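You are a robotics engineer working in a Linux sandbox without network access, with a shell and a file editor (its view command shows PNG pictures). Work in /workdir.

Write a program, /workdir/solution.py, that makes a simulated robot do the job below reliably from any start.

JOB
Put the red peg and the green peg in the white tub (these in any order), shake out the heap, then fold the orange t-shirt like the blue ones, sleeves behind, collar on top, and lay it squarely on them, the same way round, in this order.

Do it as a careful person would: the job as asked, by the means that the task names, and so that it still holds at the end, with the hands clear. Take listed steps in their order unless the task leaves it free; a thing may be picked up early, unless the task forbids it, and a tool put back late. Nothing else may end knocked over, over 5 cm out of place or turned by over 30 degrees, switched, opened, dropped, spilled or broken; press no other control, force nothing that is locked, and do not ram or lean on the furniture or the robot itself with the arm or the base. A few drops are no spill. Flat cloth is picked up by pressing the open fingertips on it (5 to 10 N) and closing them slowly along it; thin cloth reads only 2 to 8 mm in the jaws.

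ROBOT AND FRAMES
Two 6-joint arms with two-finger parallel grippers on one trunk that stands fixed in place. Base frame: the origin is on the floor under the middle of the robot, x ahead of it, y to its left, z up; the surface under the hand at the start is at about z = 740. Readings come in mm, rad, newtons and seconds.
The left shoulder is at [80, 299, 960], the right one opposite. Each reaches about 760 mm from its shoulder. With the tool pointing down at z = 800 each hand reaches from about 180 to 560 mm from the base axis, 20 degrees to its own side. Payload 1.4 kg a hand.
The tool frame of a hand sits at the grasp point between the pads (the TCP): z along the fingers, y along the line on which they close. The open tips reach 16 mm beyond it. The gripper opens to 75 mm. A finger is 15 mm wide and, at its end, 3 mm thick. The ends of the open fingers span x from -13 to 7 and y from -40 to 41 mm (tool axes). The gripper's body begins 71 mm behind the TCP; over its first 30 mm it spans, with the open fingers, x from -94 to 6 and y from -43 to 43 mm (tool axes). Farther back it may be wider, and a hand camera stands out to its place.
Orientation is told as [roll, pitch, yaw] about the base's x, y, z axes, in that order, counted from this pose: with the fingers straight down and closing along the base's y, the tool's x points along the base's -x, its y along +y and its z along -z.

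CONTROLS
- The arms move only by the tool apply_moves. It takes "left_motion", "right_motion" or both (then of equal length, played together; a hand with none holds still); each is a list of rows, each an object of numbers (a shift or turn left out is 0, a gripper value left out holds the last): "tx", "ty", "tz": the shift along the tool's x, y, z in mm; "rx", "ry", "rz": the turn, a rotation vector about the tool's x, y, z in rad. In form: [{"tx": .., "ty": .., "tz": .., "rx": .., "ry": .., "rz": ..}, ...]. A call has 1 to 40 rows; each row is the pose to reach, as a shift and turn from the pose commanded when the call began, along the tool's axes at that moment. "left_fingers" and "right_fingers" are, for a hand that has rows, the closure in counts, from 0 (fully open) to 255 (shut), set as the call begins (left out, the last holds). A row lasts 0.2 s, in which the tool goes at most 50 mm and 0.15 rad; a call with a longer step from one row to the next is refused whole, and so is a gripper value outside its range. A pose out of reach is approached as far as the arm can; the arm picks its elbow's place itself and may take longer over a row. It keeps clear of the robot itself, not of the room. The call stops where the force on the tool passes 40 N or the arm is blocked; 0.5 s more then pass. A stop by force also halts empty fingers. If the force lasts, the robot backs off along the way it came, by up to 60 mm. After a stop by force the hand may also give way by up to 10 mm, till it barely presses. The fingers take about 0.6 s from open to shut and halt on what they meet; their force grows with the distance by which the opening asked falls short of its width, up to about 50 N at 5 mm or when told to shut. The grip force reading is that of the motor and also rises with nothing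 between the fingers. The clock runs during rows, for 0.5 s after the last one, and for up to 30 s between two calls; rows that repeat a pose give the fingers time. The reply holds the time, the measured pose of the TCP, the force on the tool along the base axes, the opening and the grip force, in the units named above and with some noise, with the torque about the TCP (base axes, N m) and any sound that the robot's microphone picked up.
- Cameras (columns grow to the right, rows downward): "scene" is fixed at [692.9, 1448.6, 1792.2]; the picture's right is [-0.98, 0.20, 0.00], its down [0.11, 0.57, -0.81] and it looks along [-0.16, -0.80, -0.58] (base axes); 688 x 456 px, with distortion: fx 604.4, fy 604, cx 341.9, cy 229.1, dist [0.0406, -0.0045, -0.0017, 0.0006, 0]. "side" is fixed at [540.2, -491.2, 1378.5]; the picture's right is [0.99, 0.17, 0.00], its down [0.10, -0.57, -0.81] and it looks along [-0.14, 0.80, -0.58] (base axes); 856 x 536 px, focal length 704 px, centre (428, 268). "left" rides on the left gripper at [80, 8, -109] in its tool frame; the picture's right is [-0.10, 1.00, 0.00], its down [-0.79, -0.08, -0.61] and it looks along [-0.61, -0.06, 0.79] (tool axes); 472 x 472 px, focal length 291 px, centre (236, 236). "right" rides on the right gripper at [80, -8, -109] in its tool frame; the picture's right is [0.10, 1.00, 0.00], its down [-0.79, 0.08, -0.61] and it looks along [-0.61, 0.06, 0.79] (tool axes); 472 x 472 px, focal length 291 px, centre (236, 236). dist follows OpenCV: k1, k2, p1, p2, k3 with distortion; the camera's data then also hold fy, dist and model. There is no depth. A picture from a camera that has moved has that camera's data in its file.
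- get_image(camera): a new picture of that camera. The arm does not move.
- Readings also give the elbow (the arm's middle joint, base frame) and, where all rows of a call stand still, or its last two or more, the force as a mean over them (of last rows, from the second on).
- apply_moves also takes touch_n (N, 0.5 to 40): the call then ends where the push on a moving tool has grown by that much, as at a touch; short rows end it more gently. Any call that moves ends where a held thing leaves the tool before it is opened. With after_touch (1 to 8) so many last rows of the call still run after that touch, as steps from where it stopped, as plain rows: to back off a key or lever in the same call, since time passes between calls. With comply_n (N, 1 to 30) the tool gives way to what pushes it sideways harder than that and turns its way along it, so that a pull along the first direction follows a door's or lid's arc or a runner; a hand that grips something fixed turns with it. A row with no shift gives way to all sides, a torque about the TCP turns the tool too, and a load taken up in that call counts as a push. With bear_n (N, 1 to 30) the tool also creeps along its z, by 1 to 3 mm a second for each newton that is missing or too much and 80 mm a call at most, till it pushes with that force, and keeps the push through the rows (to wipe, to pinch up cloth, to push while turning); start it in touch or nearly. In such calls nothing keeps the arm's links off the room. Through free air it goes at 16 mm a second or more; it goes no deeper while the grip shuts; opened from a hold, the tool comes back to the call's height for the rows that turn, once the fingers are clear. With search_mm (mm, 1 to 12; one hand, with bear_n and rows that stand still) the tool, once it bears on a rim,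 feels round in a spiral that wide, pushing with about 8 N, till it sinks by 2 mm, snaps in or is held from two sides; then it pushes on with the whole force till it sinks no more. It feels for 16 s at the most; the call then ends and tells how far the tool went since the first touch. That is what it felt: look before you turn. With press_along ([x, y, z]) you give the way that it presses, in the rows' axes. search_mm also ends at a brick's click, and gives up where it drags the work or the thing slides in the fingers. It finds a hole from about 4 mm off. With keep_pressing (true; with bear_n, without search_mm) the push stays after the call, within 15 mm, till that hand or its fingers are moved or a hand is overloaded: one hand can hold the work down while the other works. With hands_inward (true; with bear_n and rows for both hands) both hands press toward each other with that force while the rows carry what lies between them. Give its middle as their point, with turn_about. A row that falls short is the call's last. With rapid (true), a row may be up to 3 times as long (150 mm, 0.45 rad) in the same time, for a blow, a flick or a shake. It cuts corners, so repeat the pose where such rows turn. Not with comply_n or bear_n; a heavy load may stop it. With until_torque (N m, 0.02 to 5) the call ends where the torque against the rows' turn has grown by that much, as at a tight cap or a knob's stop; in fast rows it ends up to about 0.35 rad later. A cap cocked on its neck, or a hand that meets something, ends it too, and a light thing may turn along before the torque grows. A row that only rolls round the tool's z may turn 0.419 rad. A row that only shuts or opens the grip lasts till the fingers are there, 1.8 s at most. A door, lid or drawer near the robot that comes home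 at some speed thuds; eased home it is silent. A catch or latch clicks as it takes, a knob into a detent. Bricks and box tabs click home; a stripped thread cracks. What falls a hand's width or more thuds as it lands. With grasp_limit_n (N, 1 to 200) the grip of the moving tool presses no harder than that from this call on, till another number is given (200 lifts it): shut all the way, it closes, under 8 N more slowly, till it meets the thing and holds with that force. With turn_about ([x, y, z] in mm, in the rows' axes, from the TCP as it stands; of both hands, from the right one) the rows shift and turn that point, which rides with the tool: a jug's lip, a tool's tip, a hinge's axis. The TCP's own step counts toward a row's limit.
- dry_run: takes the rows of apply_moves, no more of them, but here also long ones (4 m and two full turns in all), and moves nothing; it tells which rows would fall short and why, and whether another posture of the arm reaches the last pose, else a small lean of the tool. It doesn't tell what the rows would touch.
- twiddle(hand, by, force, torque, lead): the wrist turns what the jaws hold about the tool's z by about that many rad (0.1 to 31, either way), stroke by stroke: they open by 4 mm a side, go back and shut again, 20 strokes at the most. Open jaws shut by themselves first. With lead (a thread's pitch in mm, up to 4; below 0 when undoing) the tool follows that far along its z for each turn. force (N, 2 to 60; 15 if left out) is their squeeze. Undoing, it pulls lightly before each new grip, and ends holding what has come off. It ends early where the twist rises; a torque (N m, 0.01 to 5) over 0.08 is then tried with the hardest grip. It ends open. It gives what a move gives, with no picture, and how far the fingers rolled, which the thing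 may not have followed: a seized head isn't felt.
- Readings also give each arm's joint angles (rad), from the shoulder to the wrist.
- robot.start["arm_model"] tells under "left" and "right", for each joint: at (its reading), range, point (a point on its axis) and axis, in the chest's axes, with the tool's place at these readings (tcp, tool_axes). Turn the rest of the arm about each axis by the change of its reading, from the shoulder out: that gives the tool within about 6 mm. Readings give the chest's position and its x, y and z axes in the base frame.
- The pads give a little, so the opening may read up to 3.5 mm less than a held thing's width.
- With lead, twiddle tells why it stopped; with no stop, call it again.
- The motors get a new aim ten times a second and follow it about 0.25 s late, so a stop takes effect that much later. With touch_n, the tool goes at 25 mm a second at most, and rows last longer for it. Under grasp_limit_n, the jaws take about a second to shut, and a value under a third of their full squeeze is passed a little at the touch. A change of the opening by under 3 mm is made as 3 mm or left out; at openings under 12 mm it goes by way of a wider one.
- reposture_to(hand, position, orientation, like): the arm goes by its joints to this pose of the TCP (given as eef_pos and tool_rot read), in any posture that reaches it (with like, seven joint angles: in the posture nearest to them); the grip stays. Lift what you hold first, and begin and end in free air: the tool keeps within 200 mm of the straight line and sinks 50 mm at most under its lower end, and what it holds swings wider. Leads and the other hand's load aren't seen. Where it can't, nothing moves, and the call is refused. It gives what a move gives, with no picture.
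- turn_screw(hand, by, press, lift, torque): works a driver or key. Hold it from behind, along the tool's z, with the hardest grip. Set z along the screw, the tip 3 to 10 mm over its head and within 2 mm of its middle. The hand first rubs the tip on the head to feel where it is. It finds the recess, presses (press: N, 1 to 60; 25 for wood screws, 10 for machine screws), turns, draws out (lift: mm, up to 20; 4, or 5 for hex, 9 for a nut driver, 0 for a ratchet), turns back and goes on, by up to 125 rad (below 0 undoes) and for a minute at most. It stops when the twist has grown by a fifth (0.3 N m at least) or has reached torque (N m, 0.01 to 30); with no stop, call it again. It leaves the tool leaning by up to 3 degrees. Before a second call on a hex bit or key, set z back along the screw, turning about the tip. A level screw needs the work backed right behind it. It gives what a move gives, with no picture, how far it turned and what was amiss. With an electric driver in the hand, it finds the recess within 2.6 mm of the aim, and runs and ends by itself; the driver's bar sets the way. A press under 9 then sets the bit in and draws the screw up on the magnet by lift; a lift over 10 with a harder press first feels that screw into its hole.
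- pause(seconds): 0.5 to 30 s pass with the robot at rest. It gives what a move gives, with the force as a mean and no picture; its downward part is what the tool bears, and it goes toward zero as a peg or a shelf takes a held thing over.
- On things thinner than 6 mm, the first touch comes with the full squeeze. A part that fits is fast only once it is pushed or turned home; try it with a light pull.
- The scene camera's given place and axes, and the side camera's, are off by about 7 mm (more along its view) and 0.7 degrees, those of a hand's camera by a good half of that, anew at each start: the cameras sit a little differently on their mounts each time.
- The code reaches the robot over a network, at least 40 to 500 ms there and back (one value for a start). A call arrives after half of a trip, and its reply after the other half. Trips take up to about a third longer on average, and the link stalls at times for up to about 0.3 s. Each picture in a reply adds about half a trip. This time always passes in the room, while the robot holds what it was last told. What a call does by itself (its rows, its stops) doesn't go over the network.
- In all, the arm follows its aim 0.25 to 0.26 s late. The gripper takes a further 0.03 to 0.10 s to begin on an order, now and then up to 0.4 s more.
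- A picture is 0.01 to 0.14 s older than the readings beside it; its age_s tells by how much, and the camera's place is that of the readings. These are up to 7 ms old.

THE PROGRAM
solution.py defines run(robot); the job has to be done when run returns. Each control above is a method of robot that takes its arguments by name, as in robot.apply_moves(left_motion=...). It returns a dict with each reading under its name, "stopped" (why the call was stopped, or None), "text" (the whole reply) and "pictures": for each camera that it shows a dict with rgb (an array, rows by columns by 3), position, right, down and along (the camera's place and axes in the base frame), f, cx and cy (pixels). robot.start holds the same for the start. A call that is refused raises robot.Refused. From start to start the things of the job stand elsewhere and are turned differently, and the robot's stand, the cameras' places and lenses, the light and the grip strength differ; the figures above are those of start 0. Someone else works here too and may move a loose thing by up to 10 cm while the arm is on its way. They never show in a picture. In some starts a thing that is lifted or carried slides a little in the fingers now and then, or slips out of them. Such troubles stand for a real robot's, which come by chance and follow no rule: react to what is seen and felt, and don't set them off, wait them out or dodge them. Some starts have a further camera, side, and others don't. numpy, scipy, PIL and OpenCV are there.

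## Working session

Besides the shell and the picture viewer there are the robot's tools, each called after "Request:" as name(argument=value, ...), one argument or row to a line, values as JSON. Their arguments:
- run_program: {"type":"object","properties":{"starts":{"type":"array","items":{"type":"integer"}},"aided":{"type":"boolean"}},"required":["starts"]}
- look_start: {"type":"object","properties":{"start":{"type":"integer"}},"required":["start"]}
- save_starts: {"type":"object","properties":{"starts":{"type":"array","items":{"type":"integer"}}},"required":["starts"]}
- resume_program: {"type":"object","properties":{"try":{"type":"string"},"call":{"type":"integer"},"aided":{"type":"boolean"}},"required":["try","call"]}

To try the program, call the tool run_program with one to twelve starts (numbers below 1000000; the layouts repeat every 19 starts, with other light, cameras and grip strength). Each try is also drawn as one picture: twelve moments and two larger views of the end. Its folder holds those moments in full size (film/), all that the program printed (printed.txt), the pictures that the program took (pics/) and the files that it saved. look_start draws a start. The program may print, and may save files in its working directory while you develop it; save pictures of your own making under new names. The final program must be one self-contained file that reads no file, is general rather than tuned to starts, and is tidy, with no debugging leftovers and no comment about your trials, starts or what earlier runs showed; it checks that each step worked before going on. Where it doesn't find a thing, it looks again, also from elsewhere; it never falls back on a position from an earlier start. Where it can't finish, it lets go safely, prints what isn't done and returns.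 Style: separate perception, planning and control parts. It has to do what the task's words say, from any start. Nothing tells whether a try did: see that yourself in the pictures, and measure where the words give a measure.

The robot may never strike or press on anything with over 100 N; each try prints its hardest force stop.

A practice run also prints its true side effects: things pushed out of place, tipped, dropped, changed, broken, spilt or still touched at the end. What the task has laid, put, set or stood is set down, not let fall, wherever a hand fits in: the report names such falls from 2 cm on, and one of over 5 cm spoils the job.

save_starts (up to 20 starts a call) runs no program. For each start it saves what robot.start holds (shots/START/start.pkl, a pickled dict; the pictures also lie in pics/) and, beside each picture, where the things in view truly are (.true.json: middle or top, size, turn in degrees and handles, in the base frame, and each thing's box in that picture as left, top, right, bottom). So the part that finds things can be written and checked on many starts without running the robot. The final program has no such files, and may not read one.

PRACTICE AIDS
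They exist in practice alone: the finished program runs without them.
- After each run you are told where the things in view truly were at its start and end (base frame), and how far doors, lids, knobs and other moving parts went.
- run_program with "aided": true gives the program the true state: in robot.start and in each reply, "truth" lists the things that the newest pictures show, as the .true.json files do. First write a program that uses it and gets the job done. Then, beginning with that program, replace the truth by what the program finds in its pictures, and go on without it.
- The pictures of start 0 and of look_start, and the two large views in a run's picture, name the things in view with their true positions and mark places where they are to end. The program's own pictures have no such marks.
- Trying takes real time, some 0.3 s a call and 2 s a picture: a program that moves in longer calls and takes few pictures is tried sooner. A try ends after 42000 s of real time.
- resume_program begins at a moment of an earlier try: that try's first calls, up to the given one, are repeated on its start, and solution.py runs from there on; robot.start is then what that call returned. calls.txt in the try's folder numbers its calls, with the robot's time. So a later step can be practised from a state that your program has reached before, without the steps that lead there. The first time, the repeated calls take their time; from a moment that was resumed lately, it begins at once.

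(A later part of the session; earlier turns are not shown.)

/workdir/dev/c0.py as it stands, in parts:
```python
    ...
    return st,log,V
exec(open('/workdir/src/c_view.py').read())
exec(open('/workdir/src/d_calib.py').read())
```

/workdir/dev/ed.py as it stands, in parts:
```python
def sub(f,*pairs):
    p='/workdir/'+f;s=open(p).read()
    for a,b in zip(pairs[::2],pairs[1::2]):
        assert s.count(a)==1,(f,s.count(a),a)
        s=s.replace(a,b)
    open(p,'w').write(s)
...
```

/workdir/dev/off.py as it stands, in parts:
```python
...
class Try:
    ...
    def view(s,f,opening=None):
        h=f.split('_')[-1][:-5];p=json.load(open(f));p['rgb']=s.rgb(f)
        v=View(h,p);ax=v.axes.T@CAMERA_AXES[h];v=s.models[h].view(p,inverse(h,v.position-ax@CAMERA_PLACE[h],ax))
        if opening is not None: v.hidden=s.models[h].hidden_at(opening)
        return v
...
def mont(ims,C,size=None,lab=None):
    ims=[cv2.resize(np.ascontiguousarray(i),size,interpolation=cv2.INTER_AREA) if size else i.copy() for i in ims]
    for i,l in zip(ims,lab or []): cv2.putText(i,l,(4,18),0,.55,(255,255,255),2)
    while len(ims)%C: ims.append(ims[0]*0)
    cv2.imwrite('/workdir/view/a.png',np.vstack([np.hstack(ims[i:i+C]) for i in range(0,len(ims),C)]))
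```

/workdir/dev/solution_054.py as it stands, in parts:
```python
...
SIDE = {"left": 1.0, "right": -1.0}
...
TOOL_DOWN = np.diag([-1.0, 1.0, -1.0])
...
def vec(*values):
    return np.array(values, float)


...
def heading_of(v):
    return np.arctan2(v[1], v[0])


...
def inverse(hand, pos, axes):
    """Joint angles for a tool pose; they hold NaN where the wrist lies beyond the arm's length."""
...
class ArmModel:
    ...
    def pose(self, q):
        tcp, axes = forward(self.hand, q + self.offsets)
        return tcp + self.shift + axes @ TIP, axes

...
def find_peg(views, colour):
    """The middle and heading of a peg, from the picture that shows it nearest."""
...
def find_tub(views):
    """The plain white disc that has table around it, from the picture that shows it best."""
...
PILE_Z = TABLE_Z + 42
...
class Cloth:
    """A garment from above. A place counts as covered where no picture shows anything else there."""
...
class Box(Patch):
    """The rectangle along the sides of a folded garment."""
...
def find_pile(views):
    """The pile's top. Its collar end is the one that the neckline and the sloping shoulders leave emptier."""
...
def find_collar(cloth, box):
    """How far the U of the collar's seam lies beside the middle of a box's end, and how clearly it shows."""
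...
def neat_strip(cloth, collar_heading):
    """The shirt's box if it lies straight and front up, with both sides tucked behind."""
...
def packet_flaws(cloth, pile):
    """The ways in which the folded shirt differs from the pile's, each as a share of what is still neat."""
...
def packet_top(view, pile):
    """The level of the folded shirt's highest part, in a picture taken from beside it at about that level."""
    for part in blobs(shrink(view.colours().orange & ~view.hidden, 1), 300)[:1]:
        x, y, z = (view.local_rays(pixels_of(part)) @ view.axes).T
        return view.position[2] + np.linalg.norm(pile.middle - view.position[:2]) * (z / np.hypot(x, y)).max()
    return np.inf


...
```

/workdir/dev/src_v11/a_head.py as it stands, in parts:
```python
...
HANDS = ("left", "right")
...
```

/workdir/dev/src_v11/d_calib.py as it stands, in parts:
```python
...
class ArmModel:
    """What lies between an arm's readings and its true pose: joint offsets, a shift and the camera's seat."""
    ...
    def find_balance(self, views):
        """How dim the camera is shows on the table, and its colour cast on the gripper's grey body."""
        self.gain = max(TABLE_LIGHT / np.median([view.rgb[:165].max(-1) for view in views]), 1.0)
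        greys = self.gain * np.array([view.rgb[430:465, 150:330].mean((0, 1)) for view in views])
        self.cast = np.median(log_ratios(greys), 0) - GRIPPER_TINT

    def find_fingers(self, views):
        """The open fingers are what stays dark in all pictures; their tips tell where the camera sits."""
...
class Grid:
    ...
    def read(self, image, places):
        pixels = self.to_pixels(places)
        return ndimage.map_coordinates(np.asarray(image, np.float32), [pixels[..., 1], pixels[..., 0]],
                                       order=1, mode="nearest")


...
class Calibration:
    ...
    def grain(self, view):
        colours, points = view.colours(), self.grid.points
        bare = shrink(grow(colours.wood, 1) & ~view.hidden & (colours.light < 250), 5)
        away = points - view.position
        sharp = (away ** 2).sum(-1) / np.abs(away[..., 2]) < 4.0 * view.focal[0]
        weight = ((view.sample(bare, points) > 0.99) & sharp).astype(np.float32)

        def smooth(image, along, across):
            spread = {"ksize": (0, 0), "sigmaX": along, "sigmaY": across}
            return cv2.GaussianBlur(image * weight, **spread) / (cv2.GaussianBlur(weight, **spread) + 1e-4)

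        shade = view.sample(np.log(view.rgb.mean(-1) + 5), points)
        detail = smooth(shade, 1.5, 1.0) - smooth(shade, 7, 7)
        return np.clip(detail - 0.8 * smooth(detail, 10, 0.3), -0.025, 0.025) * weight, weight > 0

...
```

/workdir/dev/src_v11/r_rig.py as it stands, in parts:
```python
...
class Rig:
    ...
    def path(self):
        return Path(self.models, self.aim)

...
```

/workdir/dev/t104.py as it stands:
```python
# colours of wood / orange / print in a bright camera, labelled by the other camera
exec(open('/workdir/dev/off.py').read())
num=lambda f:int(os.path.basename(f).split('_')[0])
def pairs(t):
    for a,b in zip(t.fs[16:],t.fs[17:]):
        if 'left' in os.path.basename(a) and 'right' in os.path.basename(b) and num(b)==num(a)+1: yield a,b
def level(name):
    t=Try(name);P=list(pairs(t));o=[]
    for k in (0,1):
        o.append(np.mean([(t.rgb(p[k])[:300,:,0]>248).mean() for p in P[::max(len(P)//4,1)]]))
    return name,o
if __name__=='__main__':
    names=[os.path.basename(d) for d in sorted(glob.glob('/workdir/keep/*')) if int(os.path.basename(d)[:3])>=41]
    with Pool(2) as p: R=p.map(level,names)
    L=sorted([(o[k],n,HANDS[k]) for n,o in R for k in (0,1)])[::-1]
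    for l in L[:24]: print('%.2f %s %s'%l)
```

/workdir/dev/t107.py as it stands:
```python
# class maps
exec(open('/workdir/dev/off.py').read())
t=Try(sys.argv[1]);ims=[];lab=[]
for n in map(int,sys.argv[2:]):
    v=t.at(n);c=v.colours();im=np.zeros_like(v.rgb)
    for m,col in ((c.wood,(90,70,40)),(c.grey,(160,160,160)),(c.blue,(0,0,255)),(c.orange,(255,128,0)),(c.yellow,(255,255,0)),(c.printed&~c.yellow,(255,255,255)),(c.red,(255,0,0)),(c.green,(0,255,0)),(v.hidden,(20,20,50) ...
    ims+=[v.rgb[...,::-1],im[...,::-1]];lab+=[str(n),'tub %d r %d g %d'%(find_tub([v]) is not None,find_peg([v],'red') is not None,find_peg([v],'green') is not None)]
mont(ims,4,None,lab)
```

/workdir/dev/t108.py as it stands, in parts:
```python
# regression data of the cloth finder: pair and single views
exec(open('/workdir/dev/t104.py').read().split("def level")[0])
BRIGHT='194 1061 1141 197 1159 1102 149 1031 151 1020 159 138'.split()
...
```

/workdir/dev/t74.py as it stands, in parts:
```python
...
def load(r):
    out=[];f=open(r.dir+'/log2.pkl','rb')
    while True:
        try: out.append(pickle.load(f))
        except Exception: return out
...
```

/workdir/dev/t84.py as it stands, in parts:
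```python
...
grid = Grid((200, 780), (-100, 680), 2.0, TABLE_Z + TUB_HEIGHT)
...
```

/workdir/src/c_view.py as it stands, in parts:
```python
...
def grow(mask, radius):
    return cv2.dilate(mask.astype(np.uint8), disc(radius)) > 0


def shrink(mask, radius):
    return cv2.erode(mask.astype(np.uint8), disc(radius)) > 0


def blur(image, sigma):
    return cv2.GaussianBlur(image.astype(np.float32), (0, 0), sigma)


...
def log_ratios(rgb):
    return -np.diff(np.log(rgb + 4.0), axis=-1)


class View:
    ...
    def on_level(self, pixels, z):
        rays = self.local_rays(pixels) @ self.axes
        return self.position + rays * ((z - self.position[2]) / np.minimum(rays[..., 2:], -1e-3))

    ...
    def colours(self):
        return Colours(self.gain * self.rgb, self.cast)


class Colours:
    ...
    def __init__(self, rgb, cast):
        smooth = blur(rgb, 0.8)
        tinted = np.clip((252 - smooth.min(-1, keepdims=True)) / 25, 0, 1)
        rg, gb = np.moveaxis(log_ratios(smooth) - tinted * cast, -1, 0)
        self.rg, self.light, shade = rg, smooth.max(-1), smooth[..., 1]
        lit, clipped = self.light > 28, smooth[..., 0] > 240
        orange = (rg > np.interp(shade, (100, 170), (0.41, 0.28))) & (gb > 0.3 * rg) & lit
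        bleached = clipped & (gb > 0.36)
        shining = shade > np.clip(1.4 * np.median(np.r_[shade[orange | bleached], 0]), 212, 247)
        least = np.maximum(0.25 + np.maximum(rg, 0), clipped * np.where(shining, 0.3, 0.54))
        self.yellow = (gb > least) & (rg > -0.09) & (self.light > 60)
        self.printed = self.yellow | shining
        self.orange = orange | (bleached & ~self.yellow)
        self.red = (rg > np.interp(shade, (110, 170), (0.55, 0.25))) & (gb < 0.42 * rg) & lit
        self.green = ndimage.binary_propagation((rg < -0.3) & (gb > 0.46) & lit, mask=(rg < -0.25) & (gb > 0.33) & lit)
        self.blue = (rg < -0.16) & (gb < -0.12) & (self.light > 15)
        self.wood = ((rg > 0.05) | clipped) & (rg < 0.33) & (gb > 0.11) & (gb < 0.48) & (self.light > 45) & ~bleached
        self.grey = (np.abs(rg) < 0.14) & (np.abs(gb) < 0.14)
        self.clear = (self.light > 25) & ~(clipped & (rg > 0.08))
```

View /workdir/view/a.png

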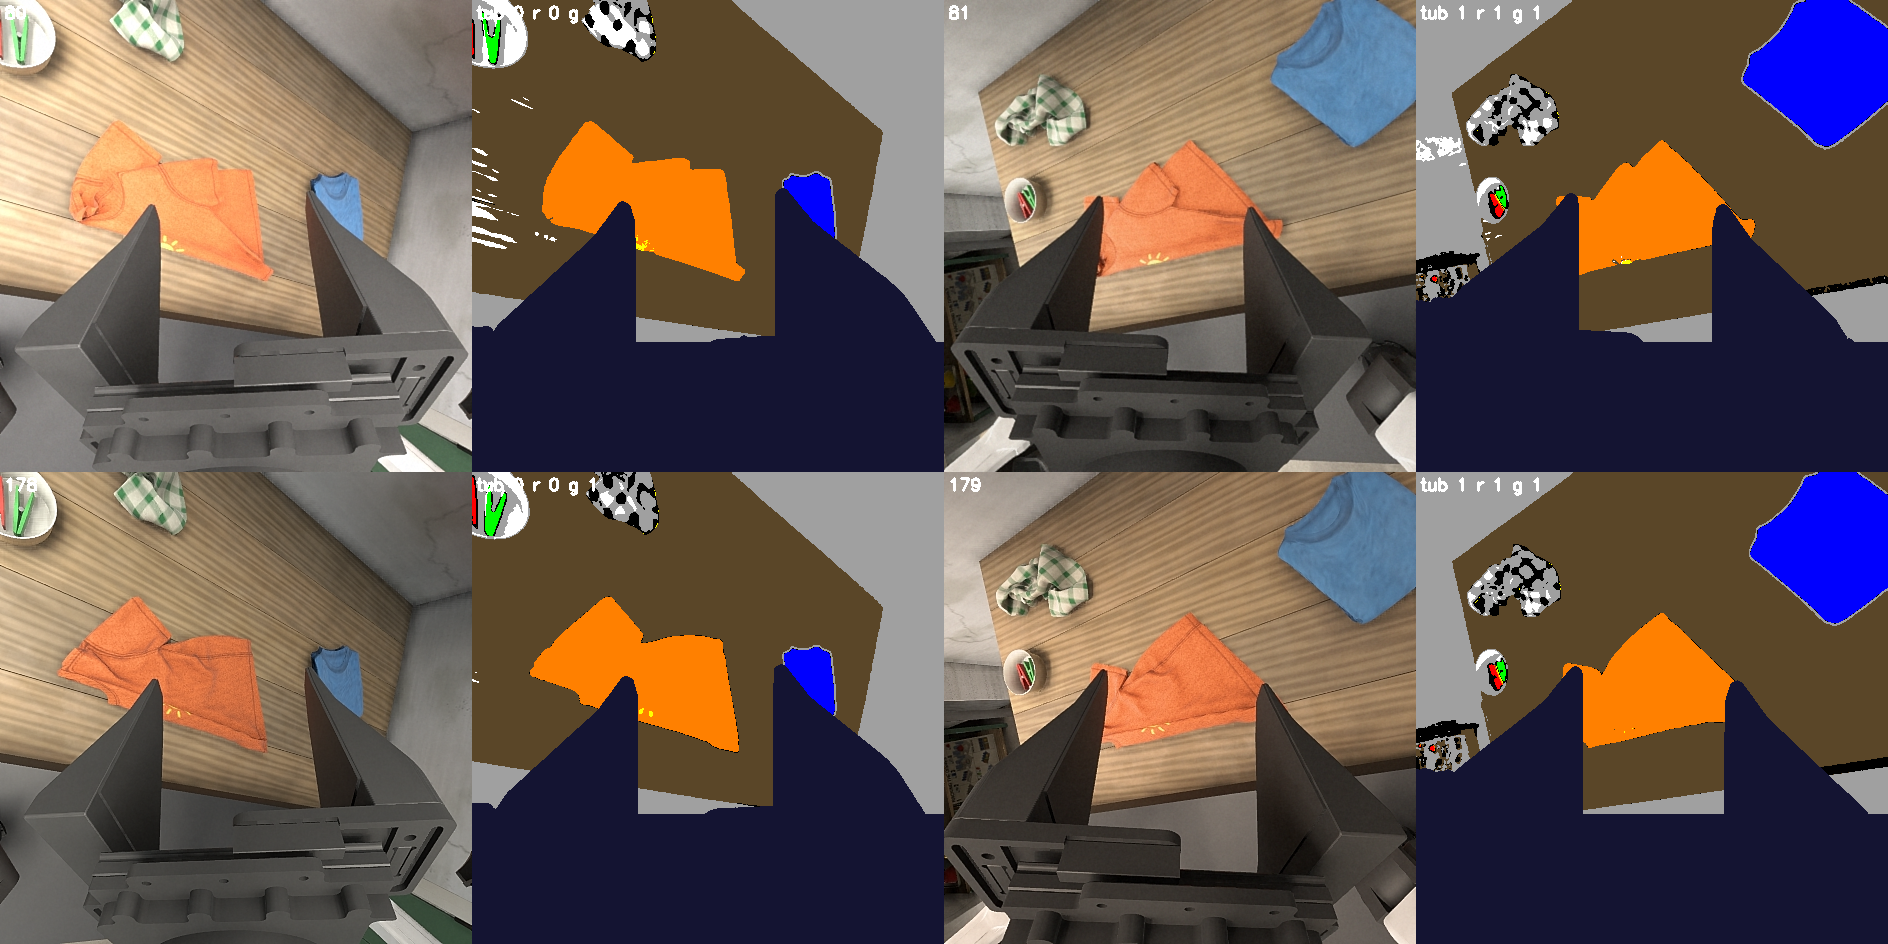

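```bash
cd /workdir && cat > dev/t110.py <<'EOF'
# bright wood: how red and how yellow it gets
exec(open('/workdir/dev/off.py').read())
def one(name):
    t=Try(name);o=[]
    for h in HANDS:
        X=[]
        fs=[f for f in t.fs if h in os.path.basename(f)]
        for f in fs[:8]+fs[8::max(len(fs)//8,1)]:
            v=t.view(f);c=v.colours();s=blur(v.gain*v.rgb,0.8)
            P=v.on_level(np.dstack(np.meshgrid(np.arange(472.),np.arange(472.))),740)
            m=~grow(c.orange&shrink(grow(shrink(c.orange,3),6),1)|c.red|c.green|v.hidden,12)&(s[...,1]>180)&(P[...,0]>240)&(P[...,0]<640)&(np.abs(P[...,1])<450)
            X.append(np.c_[(log_ratios(s)-v.cast)[m],s[m][:,0]])
        X=np.vstack(X);Y=X[X[:,2]>240]
        if len(X)>3000: o.append((np.percentile(X[:,0],99.9),np.percentile(Y[:,1],99.9) if len(Y)>500 else 0,name,h,len(X)))
    return o
if __name__=='__main__':
    names=[os.path.basename(d) for d in sorted(glob.glob('/workdir/keep/*')) if int(os.path.basename(d)[:3])>=41]
    with Pool(2) as p: R=[r for o in p.map(one,names) for r in o]
    for k in (0,1):
        print(len(R),'median',np.median([r[k] for r in R]))
        for r in sorted(R,key=lambda r:-r[k])[:8]: print('%.3f %.3f %s %s %d'%r)
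EOF
TAG=b timeout 500 python3 dev/t110.py
```

```text
115 median 0.14896028910179224
0.257 0.658 053_start1061 right 321181
0.177 0.240 054_start191 right 57834
0.174 0.000 053_start1050 right 28867
0.172 0.285 054_start194 left 842399
0.170 0.789 042_start149 right 187473
0.170 0.210 054_start195 right 53974
0.169 0.000 041_start148 right 69783
0.168 0.000 043_start167 right 50146
115 median 0.06989323347029938
0.157 1.098 044_start188 right 21481
0.153 1.069 041_start133 right 8910
0.153 1.066 041_start135 right 3579
0.153 1.047 044_start183 right 34215
0.154 1.038 041_start144 right 18749
0.162 1.027 041_start137 right 30664
0.151 1.006 042_start163 right 34485
0.158 1.002 041_start138 right 93670
```

```bash
cd /workdir && python3 - <<'EOF'
exec(open('/workdir/dev/ed.py').read())
sub('src/c_view.py',"np.interp(shade, (100, 170), (0.41, 0.28))","np.interp(shade, (100, 170, 190), (0.41, 0.28, 0.22))")
EOF
cat > dev/t111.py <<'EOF'
# regression data: calibration, tub, pegs, pile, strips, packets
exec(open('/workdir/dev/t104.py').read().split("def level")[0])
def one(name):
    t=Try(name);o={}
    for h in HANDS: o['cal',name,h]=t.models[h].pose(inverse(h,vec(450,60*SIDE[h],760),TOOL_DOWN))[0]
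    V=[t.view(f) for f in t.fs[:16]]
    for v in V: v.colours=functools.cache(v.colours)
    def put(k,s): o[k]=None if s is None else s.middle
    put(('tub',name,0),find_tub(V))
    for c in ('red','green'): put((c,name,0),find_peg(V,c))
    for f in t.fs[16:(90 if name.endswith('194') else 26)]:
        v=t.view(f);v.colours=functools.cache(v.colours)
        if v.camera=='left':
            put(('tub',name,num(f)),find_tub([v]))
            for c in ('red','green'): put((c,name,num(f)),find_peg([v],c))
        else: put(('pile',name,num(f)),find_pile([v]))
    fs=t.fs;J=[json.load(open(f)) for f in fs];P=list(pairs(t))
    for i in [i for i,j in enumerate(J) if j['along'][2]>-0.35 and 'left' in os.path.basename(fs[i])]:
        pile=next(p for p in (find_pile([t.view(fs[k])]) for k in range(i-3,15,-1) if 'right' in os.path.basename(fs[k]) and 'right' in os.path.basename(fs[k-1])) if p)
        fl=packet_flaws(Cloth([t.view(fs[i+1],0),t.view(fs[i+2],75)],z=PILE_Z+11),pile);fl['hump']=(packet_top(t.view(fs[i]),pile)-PILE_Z-30)/20
        o['flaws',name,num(fs[i])]=np.array(list(fl.values()))*50
        p=[p for p in P if num(p[0])<num(fs[i])][-1];c=Cloth([t.view(f,75) for f in p],z=751)
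        w=np.linalg.svd(c.places-c.middle,full_matrices=False)[2][0];w*=np.sign(w[0]);b=Box(c,heading_of(w))
        o['strip',name,num(p[0])]=np.r_[b.middle,b.size,find_collar(c,b)[0],100*(neat_strip(c,heading_of(w)) is not None)]
    return o
if __name__=='__main__':
    names=[os.path.basename(d) for d in sorted(glob.glob('/workdir/keep/*')) if int(os.path.basename(d)[:3])>=41]
    R={}
    with Pool(2) as p:
        for o in p.imap(one,names): R.update(o)
    pickle.dump(R,open('/tmp/t111_%s.pkl'%sys.argv[1],'wb'));print(len(R))
EOF
cat > dev/t112.py <<'EOF'
import pickle,numpy as np,collections
np.set_printoptions(suppress=True,linewidth=200)
A,B=(pickle.load(open('/tmp/t111_%s.pkl'%k,'rb')) for k in('old','new'))
r=lambda x:None if x is None else x.round()
for k in sorted(B,key=lambda k:k[0]):
    a,b=A[k],B[k]
    if (a is None)!=(b is None) or (a is not None and np.abs(a-b).max()>2.5):
        if not (k[1].endswith('194') and a is None): print(*k,r(a),r(b))
print(collections.Counter(k[0] for k in B))
EOF
time TAG=b SRC=dev/solution_054.py timeout 280 python3 dev/t111.py old
```

```text
2714
real	2m46.218s
user	5m2.214s
sys	0m3.695s
```

```bash
cd /workdir && time TAG=c timeout 560 python3 dev/t111.py new; python3 dev/t112.py
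```

```text
2714
flaws 041_start135 334 [37. 18. 18. 41. 18. 19. 17.] [36. 17. 18. 40. 21. 20. 17.]
flaws 041_start137 132 [30. 18. 20. 33.  4. 19. 20.] [28. 16. 17. 32.  0. 19. 20.]
flaws 041_start138 221 [28. 11. 11. 51. 25. 19. 35.] [28. 12. 13. 51. 29. 19. 35.]
flaws 041_start143 246 [22. 19. 16. 33. 14. 20. 15.] [22. 19. 16. 33. 11. 20. 15.]
flaws 042_start139 428 [28. 19. 31. 42. 46. 19.  8.] [28. 19. 26. 42. 46. 19.  8.]
flaws 042_start150 149 [25. 33. 34. 52. 18. 18. 35.] [25. 33. 33. 52. 14. 18. 35.]
flaws 042_start159 156 [16.  4. 15. 29. 36. 20. 19.] [16.  4. 14. 29. 32. 20. 19.]
flaws 042_start163 559 [32. 13. 12. 41.  4. 18. 23.] [31. 10. 12. 38.  4. 18. 23.]
flaws 042_start164 380 [30.  4. 18. 36.  4. 23. 33.] [31.  4. 16. 36.  7. 23. 33.]
flaws 043_start165 277 [40. 36. 18. 45. 21. 20. 37.] [41. 38. 19. 45. 25. 22. 37.]
flaws 043_start165 378 [18. 20. 23. 26.  4. 20. 39.] [18. 20. 21. 26.  7. 20. 39.]
flaws 043_start172 363 [28. 22. 13. 41. 14. 20. 33.] [28. 20. 13. 39.  7. 21. 33.]
flaws 043_start175 172 [23. 11. 25. 32. 21. 18. 24.] [23. 11. 26. 32. 14. 18. 24.]
flaws 044_start180 169 [25. 21. 17. 42. 43. 18. 12.] [27. 23. 16. 45. 43. 18. 12.]
flaws 044_start180 279 [37. 24. 14. 53. 29. 19.  9.] [35. 21. 14. 50. 29. 19.  9.]
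flaws 044_start180 364 [19. 26. 26. 39. 21. 19. 11.] [19. 27. 27. 39. 25. 19. 10.]
flaws 044_start181 242 [18. 16.  9. 38. 32. 18. 17.] [18. 16.  9. 38. 25. 18. 17.]
flaws 053_start1001 307 [35. 46. 37. 54. 64. 19. 31.] [35. 46. 35. 54. 61. 19. 31.]
flaws 053_start1055 136 [32. 14. 17. 38. 25. 19. 12.] [32. 15. 17. 38. 32. 19. 12.]
flaws 053_start1061 524 [51. 42. 38. 45. 14. 20. 14.] [50. 41. 37. 43. 18. 20. 14.]
flaws 053_start1061 797 [23. 28. 21. 46. 25. 20. 25.] [23. 28. 19. 45. 29. 20. 26.]
flaws 053_start1102 129 [28.  4. 20. 27. 29. 20. 28.] [28.  4. 27. 27. 21. 20. 28.]
flaws 053_start1141 159 [29. 11. 23. 34. 29. 19. 15.] [29. 11. 23. 34. 29. 19. 26.]
flaws 054_start190 134 [27. 33. 11. 52. 14. 20. 11.] [27. 33. 11. 52. 11. 20. 11.]
flaws 054_start192 234 [22.  4. 11. 37. 14. 20. 41.] [22.  4. 10. 37. 11. 19. 41.]
red 041_start144 63 [512. 377.] [516. 379.]
red 053_start1102 44 [541. 428.] [537. 426.]
red 053_start1159 59 [543. 435.] [537. 434.]
red 054_start194 44 [508. 431.] [507. 434.]
red 054_start194 58 [509. 430.] [508. 433.]
red 054_start194 60 [515. 432.] [511. 431.]
red 054_start194 62 [519. 436.] [509. 433.]
red 054_start194 94 [521. 436.] [518. 434.]
red 054_start194 124 [530. 435.] [526. 434.]
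red 054_start194 126 [532. 438.] [524. 436.]
red 054_start194 140 [529. 440.] [523. 438.]
strip 041_start134 473 [476.  32. 176. 424.   0. 100.] [476.  33. 176. 424.  -4. 100.]
strip 041_start135 318 [470.  36. 174. 422. -18.   0.] [470.  36. 174. 422. -15.   0.]
strip 041_start143 230 [473. -34. 189. 425.   2. 100.] [473. -35. 189. 426.   4. 100.]
strip 042_start142 271 [478.  37. 185. 428. -14. 100.] [477.  37. 184. 429. -10. 100.]
strip 043_start169 104 [466. -27. 184. 425.  -4. 100.] [466. -27. 185. 425.  -8. 100.]
strip 053_start1061 150 [496. -31. 187. 432.   4. 100.] [496. -30. 186. 432.   0. 100.]
strip 053_start1061 252 [473.  31. 171. 423.   2. 100.] [473.  33. 172. 426.  -2. 100.]
strip 053_start1061 782 [504. -18. 164. 437.   6. 100.] [504. -18. 165. 437.  20.   0.]
strip 053_start1082 218 [472.  31. 181. 426.  10. 100.] [472.  31. 181. 426.  14. 100.]
tub 053_start1159 64 None [538. 386.]
tub 054_start194 0 [510. 410.] [504. 412.]
tub 054_start194 87 [722. 374.] [518. 424.]
tub 054_start194 163 [250.  30.] [248.  38.]
Counter({'tub': 712, 'red': 712, 'green': 712, 'flaws': 145, 'strip': 145, 'cal': 144, 'pile': 144})
real	7m33.374s
user	13m57.834s
sys	0m8.198s
```

```bash
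cd /workdir && cat > dev/t113.py <<'EOF'
# both cameras as bright as the worst one seen
src=open('/workdir/dev/t111.py').read().split("if __name__")[0]
exec(src)
T0=Try
LEVEL=float(os.environ.get('LEVEL',0)) or np.median([T0('054_start194').rgb(f)[:165,:,1] for f in T0('054_start194').fs[:16] if 'left' in os.path.basename(f)])
class Try(T0):
    def __init__(s,d):
        s.g=None;T0.__init__(s,d)
        s.g={h:LEVEL/np.median([s.rgb(f)[:165,:,1] for f in s.fs[:16] if h in os.path.basename(f)]) for h in HANDS}
        T0.__init__(s,d,cache=False);print(d,s.g,s.agree,flush=True)
    def rgb(s,f):
        im=T0.rgb(s,f)
        return im if s.g is None else np.clip(im*s.g[f.split('_')[-1][:-5]]+.5,0,255).astype(np.uint8)
def safe(n):
    try: return one(n)
    except Exception as e: print(n,repr(e));return {}
if __name__=='__main__':
    print(LEVEL);B={}
    with Pool(2) as p:
        for o in p.imap(safe,['054_start%d'%n for n in (189,190,191,193,195,196,198,200)]): B.update(o)
    A=pickle.load(open('/tmp/t111_new.pkl','rb'));np.set_printoptions(suppress=True,linewidth=200)
    r=lambda x:None if x is None else x.round()
    for k in sorted(B,key=lambda k:k[0]):
        a,b=A[k],B[k]
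        if (a is None)!=(b is None) or (a is not None and np.abs(a-b).max()>5): print(*k,r(a),r(b))
    print([(k[2],r(v)) for k,v in A.items() if k[:2]==('tub','054_start194')])
EOF
TAG=c timeout 560 python3 dev/t113.py
```

```text
218.0
054_start190 {'left': np.float64(1.5352112676056338), 'right': np.float64(1.7580645161290323)} 1.0
054_start189 {'left': np.float64(1.626865671641791), 'right': np.float64(1.7165354330708662)} 0.9375
054_start191 {'left': np.float64(1.6390977443609023), 'right': np.float64(1.6029411764705883)} 1.0
054_start193 {'left': np.float64(1.689922480620155), 'right': np.float64(1.8166666666666667)} 1.0
054_start195 {'left': np.float64(1.8016528925619835), 'right': np.float64(2.0)} 1.0
054_start196 {'left': np.float64(1.8166666666666667), 'right': np.float64(1.5912408759124088)} 1.0
054_start198 {'left': np.float64(1.8319327731092436), 'right': np.float64(1.7301587301587302)} 1.0
054_start200 {'left': np.float64(1.7165354330708662), 'right': np.float64(1.6641221374045803)} 1.0
054_start200 StopIteration()
cal 054_start190 right [450. -68. 744.] [451. -62. 744.]
flaws 054_start189 127 [18. 21.  9. 22. 39. 19. 20.] [ 70.  72.  20.  38. 114.  99.  -7.]
flaws 054_start189 192 [30. 26.  8. 15.  7. 19. 22.] [ 63.  54.  23.  26. 143.  86.  -4.]
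flaws 054_start190 134 [27. 33. 11. 52. 11. 20. 11.] [62. 52. 11. 63. 14. 20.  3.]
flaws 054_start190 225 [13. 20. 17. 37. 25. 20. 23.] [17. 27. 19. 37. 21. 19. 22.]
flaws 054_start191 201 [27. 25. 15. 29. 25. 18. 21.] [51. 42. 13. 35. 18. 18. 17.]
flaws 054_start193 138 [31. 53. 28. 54. 43. 18. 35.] [52. 74. 25. 54. 43. 19. 26.]
flaws 054_start193 209 [18. 14. 17. 31. 14. 19. 26.] [17. 23. 25. 36. 14. 19. -5.]
flaws 054_start195 166 [25. 10. 13. 42. 14. 19. 35.] [35. 16.  9. 52. 14. 19. 13.]
flaws 054_start196 240 [23. 38. 10. 33. 25. 24. 13.] [ 38.  55.  18.  37.  32.  24. -30.]
flaws 054_start198 264 [21. 39. 25. 45. 25. 22. 37.] [44. 67. 29. 53. 25. 22. 15.]
flaws 054_start198 332 [26. 15.  9. 27. 36. 20. 22.] [70. 64. 18. 38. 29. 20.  7.]
green 054_start189 61 [496. 474.] None
green 054_start190 46 [546. 276.] [545. 271.]
green 054_start190 71 [539. 394.] None
green 054_start193 69 [534. 415.] None
green 054_start195 53 None [638. 432.]
green 054_start195 60 [518. 426.] None
green 054_start195 67 [520. 424.] None
green 054_start196 64 [506. 401.] None
green 054_start198 46 [563. 255.] [569. 255.]
green 054_start198 65 [501. 409.] None
pile 054_start189 65 [ 462. -356.] None
pile 054_start190 68 [ 510. -384.] [ 516. -388.]
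pile 054_start193 66 [ 487. -409.] [ 491. -417.]
pile 054_start196 62 [ 465. -372.] [ 469. -381.]
pile 054_start198 63 [ 484. -373.] [ 484. -386.]
pile 054_start198 66 None [ 460. -368.]
red 054_start190 30 [488. 264.] [488. 258.]
red 054_start190 57 [539. 427.] [536. 422.]
red 054_start195 67 None [506. 453.]
strip 054_start189 175 [478.  38. 176. 432.  -6. 100.] [476.  29. 174. 433.   6. 100.]
strip 054_start190 113 [469. -36. 171. 425.  -8. 100.] [475. -35. 174. 426.   3. 100.]
strip 054_start190 209 [477. -29. 168. 422.  -9. 100.] [482. -32. 172. 429.  -4. 100.]
strip 054_start191 184 [468.  41. 176. 414.   3. 100.] [466.  35. 178. 417.  -2. 100.]
strip 054_start193 119 [470.  34. 167. 428.   0. 100.] [473.  32. 170. 429.   3.   0.]
strip 054_start193 193 [470.  32. 164. 432.  -3. 100.] [471.  30. 165. 434.   0.   0.]
strip 054_start195 146 [466. -33. 169. 429. -10. 100.] [464. -32. 172. 436.  -9.   0.]
strip 054_start195 448 [473.  35. 161. 423.   3. 100.] [469.  31. 165. 423.  -3.   0.]
strip 054_start196 222 [471. -25. 182. 429.  -2. 100.] [469. -21. 198. 434.  -2. 100.]
strip 054_start198 243 [489. -17. 173. 427.   2. 100.] [489. -13. 183. 432.   0. 100.]
strip 054_start198 316 [485. -31. 187. 433.   2. 100.] [483. -29. 195. 436.  -2. 100.]
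tub 054_start189 0 [496. 456.] [496. 464.]
tub 054_start190 40 [538. 412.] [536. 406.]
tub 054_start190 46 [538. 410.] [536. 404.]
tub 054_start190 57 [538. 412.] [536. 406.]
tub 054_start191 0 [518. 414.] [512. 408.]
tub 054_start193 0 [524. 420.] [514. 408.]
tub 054_start193 47 None [522. 408.]
tub 054_start195 0 [522. 420.] [516. 420.]
tub 054_start195 67 [522. 420.] [512. 420.]
[(0, array([504., 412.])), (28, array([508., 418.])), (30, None), (36, array([508., 420.])), (42, array([508., 418.])), (44, array([506., 416.])), (47, array([510., 418.])), (49, array([246.,  44.])), (53, array([508., 420.])), (55, array([508., 416.])), (58, array([510., 400.])), (60, array([510., 418.])), (62, array([508., 420.])), (70, array([518., 422.])), (76, array([516., 422.])), (78, array([520., 422.])), (80, array([518., 422.])), (83, array([250.,  42.])), (87, array([518., 424.])), (89, array([516., 420.])), (92, array([520., 404.])), (94, array([518., 424.])), (96, array([520., 426.])), (103, array([524., 424.])), (106, array([524., 424.])), (113, array([524., 426.])), (115, array([522., 424.])), (118, array([246.,  42.])), (121, array([524., 428.])), (124, array([526., 424.])), (126, array([524., 428.])), (133, array([530., 430.])), (140, array([528., 430.])), (142, None), (149, array([528., 434.])), (156, array([530., 432.])), (158, array([528., 428.])), (161, array([526., 428.])), (163, array([248.,  38.])), (166, array([528., 432.])), (169, None), (171, None), (173, array([528., 430.])), (175, array([528., 430.])), (182, array([528., 440.])), (184, None), (187, None), (191, array([528., 442.])), (193, array([520., 432.])), (195, None), (197, array([528., 440.])), (204, array([528., 440.])), (206, array([526., 438.])), (208, array([252.,  44.])), (212, array([528., 442.])), (215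, array([526., 440.])), (217, None), (219, array([528., 440.])), (221, array([528., 440.])), (228, array([530., 436.])), (234, array([530., 436.])), (240, None), (254, None), (267, None)]
```

```bash
cd /workdir && python3 - <<'EOF'
exec(open('/workdir/dev/ed.py').read())
sub('src/c_view.py',"""        self.green = ndimage.binary_propagation((rg < -0.3) & (gb > 0.46) & lit, mask=(rg < -0.25) & (gb > 0.33) & lit)
""","""        vivid = lit * np.interp(shade, (225, 252), (1.0, 1.7))
        self.green = ndimage.binary_propagation((vivid * rg < -0.3) & (vivid * gb > 0.46),
                                                mask=(vivid * rg < -0.25) & (vivid * gb > 0.33))
""")
EOF
cat > dev/t114.py <<'EOF'
exec(open('/workdir/dev/off.py').read())
np.set_printoptions(suppress=True,linewidth=200)
ims=[];lab=[]
for n in (189,190,191,193,194,195,196,198,200):
    t=Try('054_start%d'%n)
    for h in HANDS:
        o=[]
        for k in (0,1):
            V=[t.view(f) for f in t.fs[:16] if h in os.path.basename(f)]
            g=218/np.median([v.rgb[:165,:,1] for v in V]) if k else 1
            for v in V: v.rgb=np.clip(v.rgb*float(g)+.5,0,255).astype(np.uint8)
            m=ArmModel(h);m.find_balance(V);m.find_fingers(V);o.append(m.camera_place.round(1))
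            if k:
                im=np.percentile([v.rgb for v in V],75,axis=0).astype(np.uint8)[...,::-1].copy();d=shrink(m.hidden,3);im[d&~shrink(d,1)]=(0,0,255);ims.append(im[170:270,100:370]);lab.append('%d%s'%(n,h[0]))
        print(n,h,*o)
mont(ims,3,(540,200),lab)
EOF
TAG=c python3 dev/t114.py
```

```text
189 left [  76.7    8.4 -106.6] [  77.     8.4 -106.6]
189 right [  81.9   -9.9 -113.2] [  82.1   -9.8 -113. ]
190 left [  81.9   10.1 -112.7] [  81.9   10.1 -112.7]
190 right [  79.6  -10.  -106.1] [  79.6   -9.9 -106.1]
191 left [  84.6   10.4 -109.9] [  84.5   10.3 -109.8]
191 right [  82.    -8.6 -110.8] [  81.9   -8.7 -110.6]
193 left [  79.4    9.2 -105.2] [  79.5    9.2 -105.4]
193 right [  80.2   -4.1 -104.7] [  80.5   -4.  -104.7]
194 left [  81.6   12.7 -111.2] [  81.6   12.7 -111.2]
194 right [  82.1   -6.4 -120.1] [  82.2   -6.4 -120.2]
195 left [  82.9    7.5 -118. ] [  82.7    7.4 -117.6]
195 right [  83.4   -7.1 -108.1] [  83.2   -7.  -107.7]
196 left [  85.7    9.7 -118. ] [  85.7    9.7 -118. ]
196 right [  75.4   -4.  -110.9] [  75.4   -4.  -110.8]
198 left [  86.2    4.7 -113.5] [  86.3    4.7 -113.7]
198 right [  78.    -8.  -112.7] [  78.    -8.  -112.7]
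200 left [  87.5    5.3 -115.2] [  87.5    5.3 -115.2]
200 right [  75.5  -12.  -103.9] [  75.4  -12.1 -103.6]
```

View /workdir/view/a.png

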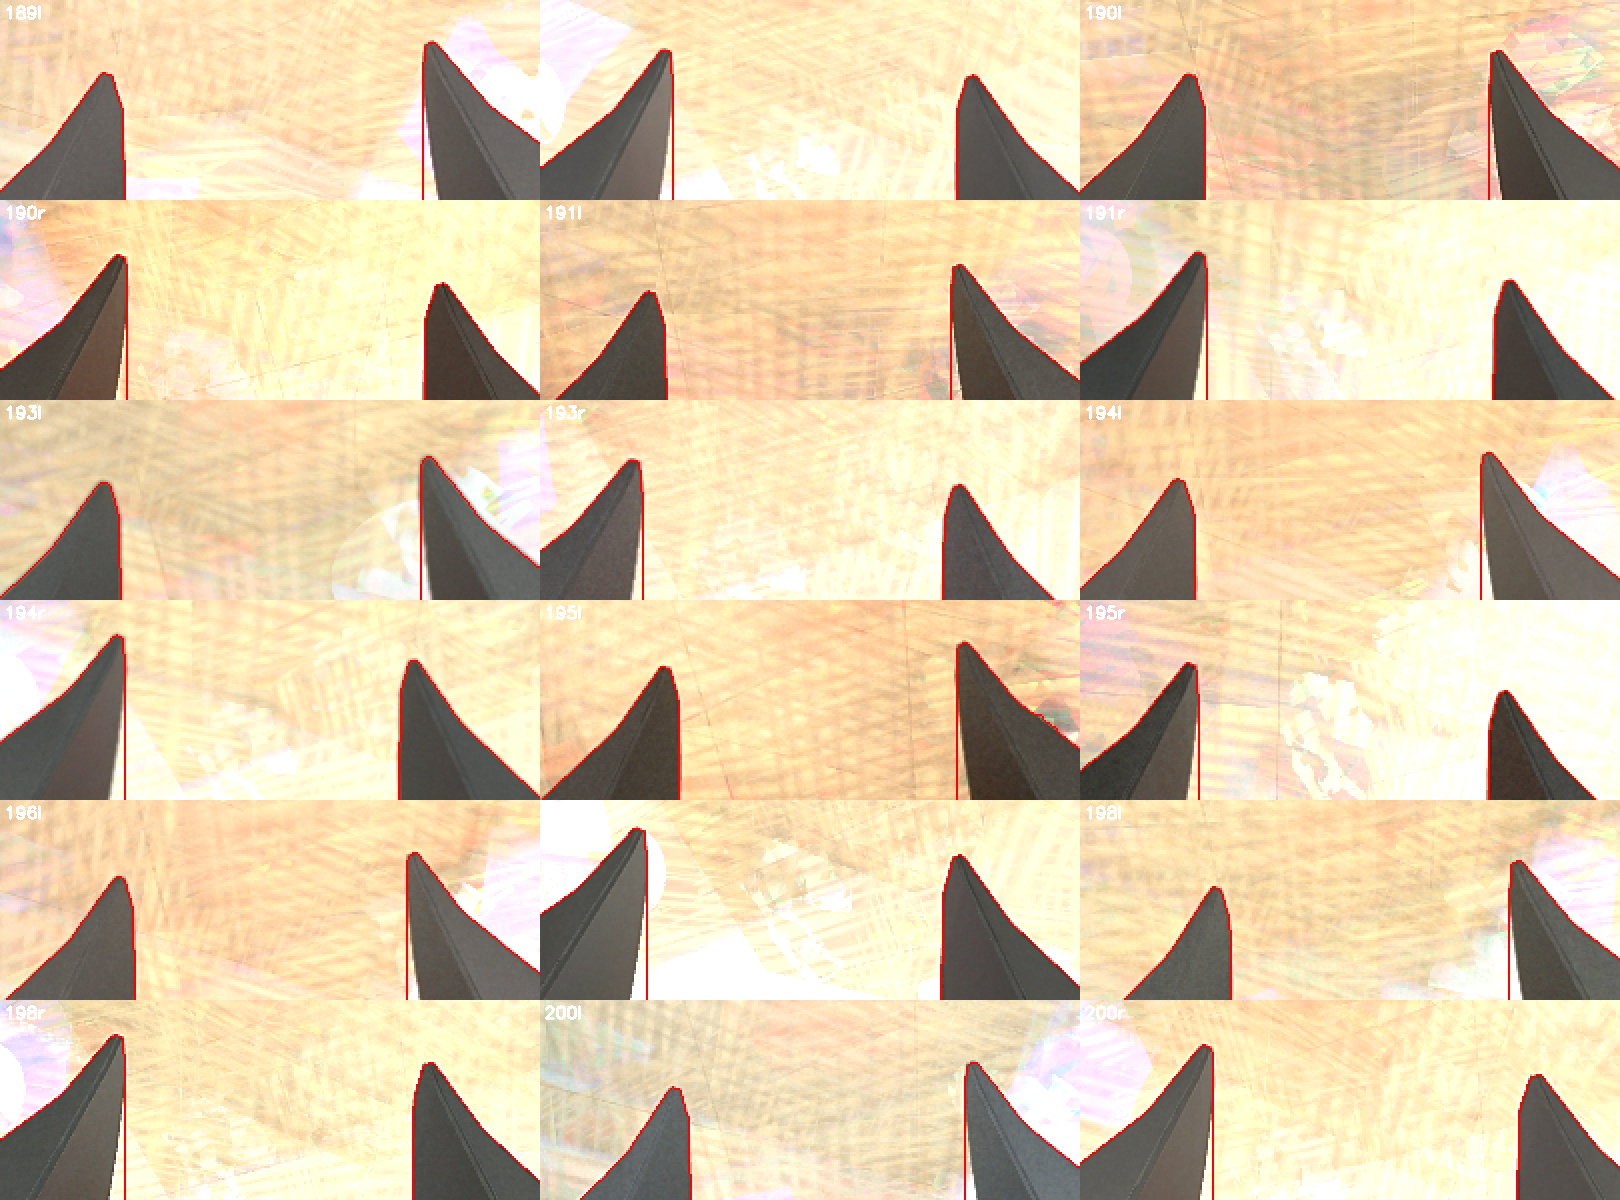

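```bash
cd /workdir && python3 - <<'EOF'
exec(open('/workdir/dev/ed.py').read())
sub('src/d_calib.py',"""        colours, points = view.colours(), self.grid.points
        bare = shrink(grow(colours.wood, 1) & ~view.hidden & (colours.light < 250), 5)
""","""        points = self.grid.points
        bare = shrink(grow(view.colours().wood, 1) & ~view.hidden, 5)
""")
EOF
sed -i "/^    print(\[(k\[2\]/d" dev/t113.py; TAG=c timeout 560 python3 dev/t113.py
```

```text
218.0
054_start190 {'left': np.float64(1.5352112676056338), 'right': np.float64(1.7580645161290323)} 0.995334370139969
054_start189 {'left': np.float64(1.626865671641791), 'right': np.float64(1.7165354330708662)} 0.9875541125541125
054_start191 {'left': np.float64(1.6390977443609023), 'right': np.float64(1.6029411764705883)} 0.9952267303102625
054_start193 {'left': np.float64(1.689922480620155), 'right': np.float64(1.8166666666666667)} 0.9930761622156281
054_start195 {'left': np.float64(1.8016528925619835), 'right': np.float64(2.0)} 0.9957582184517497
054_start196 {'left': np.float64(1.8166666666666667), 'right': np.float64(1.5912408759124088)} 0.9953464322647363
054_start198 {'left': np.float64(1.8319327731092436), 'right': np.float64(1.7301587301587302)} 0.9957264957264957
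054_start200 {'left': np.float64(1.7165354330708662), 'right': np.float64(1.6641221374045803)} 0.9993972272453285
054_start200 StopIteration()
flaws 054_start189 127 [18. 21.  9. 22. 39. 19. 20.] [ 67.  71.  21.  39. 114.  96. -10.]
flaws 054_start189 192 [30. 26.  8. 15.  7. 19. 22.] [ 63.  61.  23.  26. 143.  82.  -7.]
flaws 054_start190 134 [27. 33. 11. 52. 11. 20. 11.] [56. 58. 12. 64.  4. 20.  4.]
flaws 054_start191 201 [27. 25. 15. 29. 25. 18. 21.] [53. 42. 14. 34. 21. 18. 18.]
flaws 054_start193 138 [31. 53. 28. 54. 43. 18. 35.] [50. 72. 26. 56. 54. 19. 30.]
flaws 054_start193 209 [18. 14. 17. 31. 14. 19. 26.] [14. 22. 25. 36. 14. 19.  1.]
flaws 054_start195 166 [25. 10. 13. 42. 14. 19. 35.] [36. 17.  9. 52. 14. 19.  8.]
flaws 054_start195 463 [28. 17. 12. 35. 39. 20. 30.] [27. 19. 12. 32. 39. 20. 25.]
flaws 054_start196 240 [23. 38. 10. 33. 25. 24. 13.] [ 41.  58.  12.  37.  29.  23. -23.]
flaws 054_start198 264 [21. 39. 25. 45. 25. 22. 37.] [43. 68. 26. 55. 25. 22. 18.]
flaws 054_start198 332 [26. 15.  9. 27. 36. 20. 22.] [66. 61. 16. 33. 29. 20.  9.]
green 054_start195 67 [520. 424.] None
pile 054_start189 65 [ 462. -356.] None
pile 054_start193 66 [ 487. -409.] [ 490. -416.]
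pile 054_start196 62 [ 465. -372.] [ 466. -380.]
pile 054_start198 63 [ 484. -373.] [ 485. -384.]
pile 054_start198 66 None [ 461. -368.]
red 054_start195 0 [487. 292.] [482. 290.]
red 054_start195 67 None [509. 450.]
strip 054_start189 109 [492. -31. 174. 422.   4. 100.] [492. -32. 177. 427.   9. 100.]
strip 054_start189 175 [478.  38. 176. 432.  -6. 100.] [479.  30. 175. 432.   4. 100.]
strip 054_start190 209 [477. -29. 168. 422.  -9. 100.] [478. -30. 170. 427.   3. 100.]
strip 054_start191 184 [468.  41. 176. 414.   3. 100.] [470.  36. 178. 419. -12. 100.]
strip 054_start193 119 [470.  34. 167. 428.   0. 100.] [475.  33. 171. 429.   4.   0.]
strip 054_start193 193 [470.  32. 164. 432.  -3. 100.] [471.  30. 168. 434.  -2.   0.]
strip 054_start195 146 [466. -33. 169. 429. -10. 100.] [466. -33. 172. 433.  -8.   0.]
strip 054_start195 448 [473.  35. 161. 423.   3. 100.] [471.  31. 165. 424.  -3.   0.]
strip 054_start196 222 [471. -25. 182. 429.  -2. 100.] [470. -24. 196. 433.  -2. 100.]
strip 054_start198 243 [489. -17. 173. 427.   2. 100.] [490. -13. 182. 434.   4. 100.]
strip 054_start198 316 [485. -31. 187. 433.   2. 100.] [473. -24. 194. 431. -32.   0.]
tub 054_start193 0 [524. 420.] [518. 406.]
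tub 054_start193 47 None [522. 408.]
```

```bash
cd /workdir && python3 - <<'EOF'
exec(open('/workdir/dev/ed.py').read())
sub('src/c_view.py',"(rg < -0.16) & (gb < -0.12) & (self.light > 15)","(rg < -0.16) & ((gb < -0.12) | (smooth[..., 2] > 245)) & (self.light > 15)")
EOF
TAG=c timeout 400 python3 dev/t113.py | grep -v "^054.*left"; TAG=d python3 dev/t107.py 054_start194 182 191 204 228 234 49
```

```text
218.0
flaws 054_start189 127 [18. 21.  9. 22. 39. 19. 20.] [ 13.   9.  10.  33.  29.  19. -10.]
flaws 054_start189 192 [30. 26.  8. 15.  7. 19. 22.] [29. 22. 13. 19. 14. 19. -8.]
flaws 054_start190 134 [27. 33. 11. 52. 11. 20. 11.] [24. 28. 11. 51. 11. 20.  5.]
flaws 054_start193 209 [18. 14. 17. 31. 14. 19. 26.] [18. 17. 25. 34. 14. 19.  2.]
flaws 054_start195 166 [25. 10. 13. 42. 14. 19. 35.] [25. 12.  9. 42. 14. 19.  9.]
flaws 054_start195 463 [28. 17. 12. 35. 39. 20. 30.] [28. 19. 12. 34. 39. 20. 25.]
flaws 054_start196 240 [23. 38. 10. 33. 25. 24. 13.] [ 24.  42.  11.  35.  29.  23. -22.]
flaws 054_start198 264 [21. 39. 25. 45. 25. 22. 37.] [23. 38. 25. 48. 25. 22. 18.]
flaws 054_start198 332 [26. 15.  9. 27. 36. 20. 22.] [26. 14. 16. 29. 21. 21. 10.]
green 054_start195 67 [520. 424.] None
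red 054_start195 0 [487. 292.] [482. 290.]
red 054_start195 67 None [509. 450.]
strip 054_start189 109 [492. -31. 174. 422.   4. 100.] [492. -32. 177. 427.   9. 100.]
strip 054_start189 175 [478.  38. 176. 432.  -6. 100.] [479.  30. 175. 432.   4. 100.]
strip 054_start190 209 [477. -29. 168. 422.  -9. 100.] [478. -30. 170. 427.   3. 100.]
strip 054_start191 184 [468.  41. 176. 414.   3. 100.] [470.  36. 178. 419. -12. 100.]
strip 054_start193 119 [470.  34. 167. 428.   0. 100.] [475.  33. 171. 429.   4.   0.]
strip 054_start193 193 [470.  32. 164. 432.  -3. 100.] [471.  30. 168. 434.  -2.   0.]
strip 054_start195 146 [466. -33. 169. 429. -10. 100.] [466. -33. 172. 433.  -8.   0.]
strip 054_start195 448 [473.  35. 161. 423.   3. 100.] [471.  31. 165. 424.  -3.   0.]
strip 054_start196 222 [471. -25. 182. 429.  -2. 100.] [470. -24. 196. 433.  -2. 100.]
strip 054_start198 243 [489. -17. 173. 427.   2. 100.] [490. -13. 182. 434.   4. 100.]
strip 054_start198 316 [485. -31. 187. 433.   2. 100.] [473. -24. 194. 431. -32.   0.]
strip 054_start200 109 [467.  32. 165. 430.  -3. 100.] [467.  27. 164. 436.  10. 100.]
tub 054_start193 0 [524. 420.] [518. 406.]
tub 054_start193 47 None [522. 408.]
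tub 054_start200 0 [490. 398.] [274.  66.]
```

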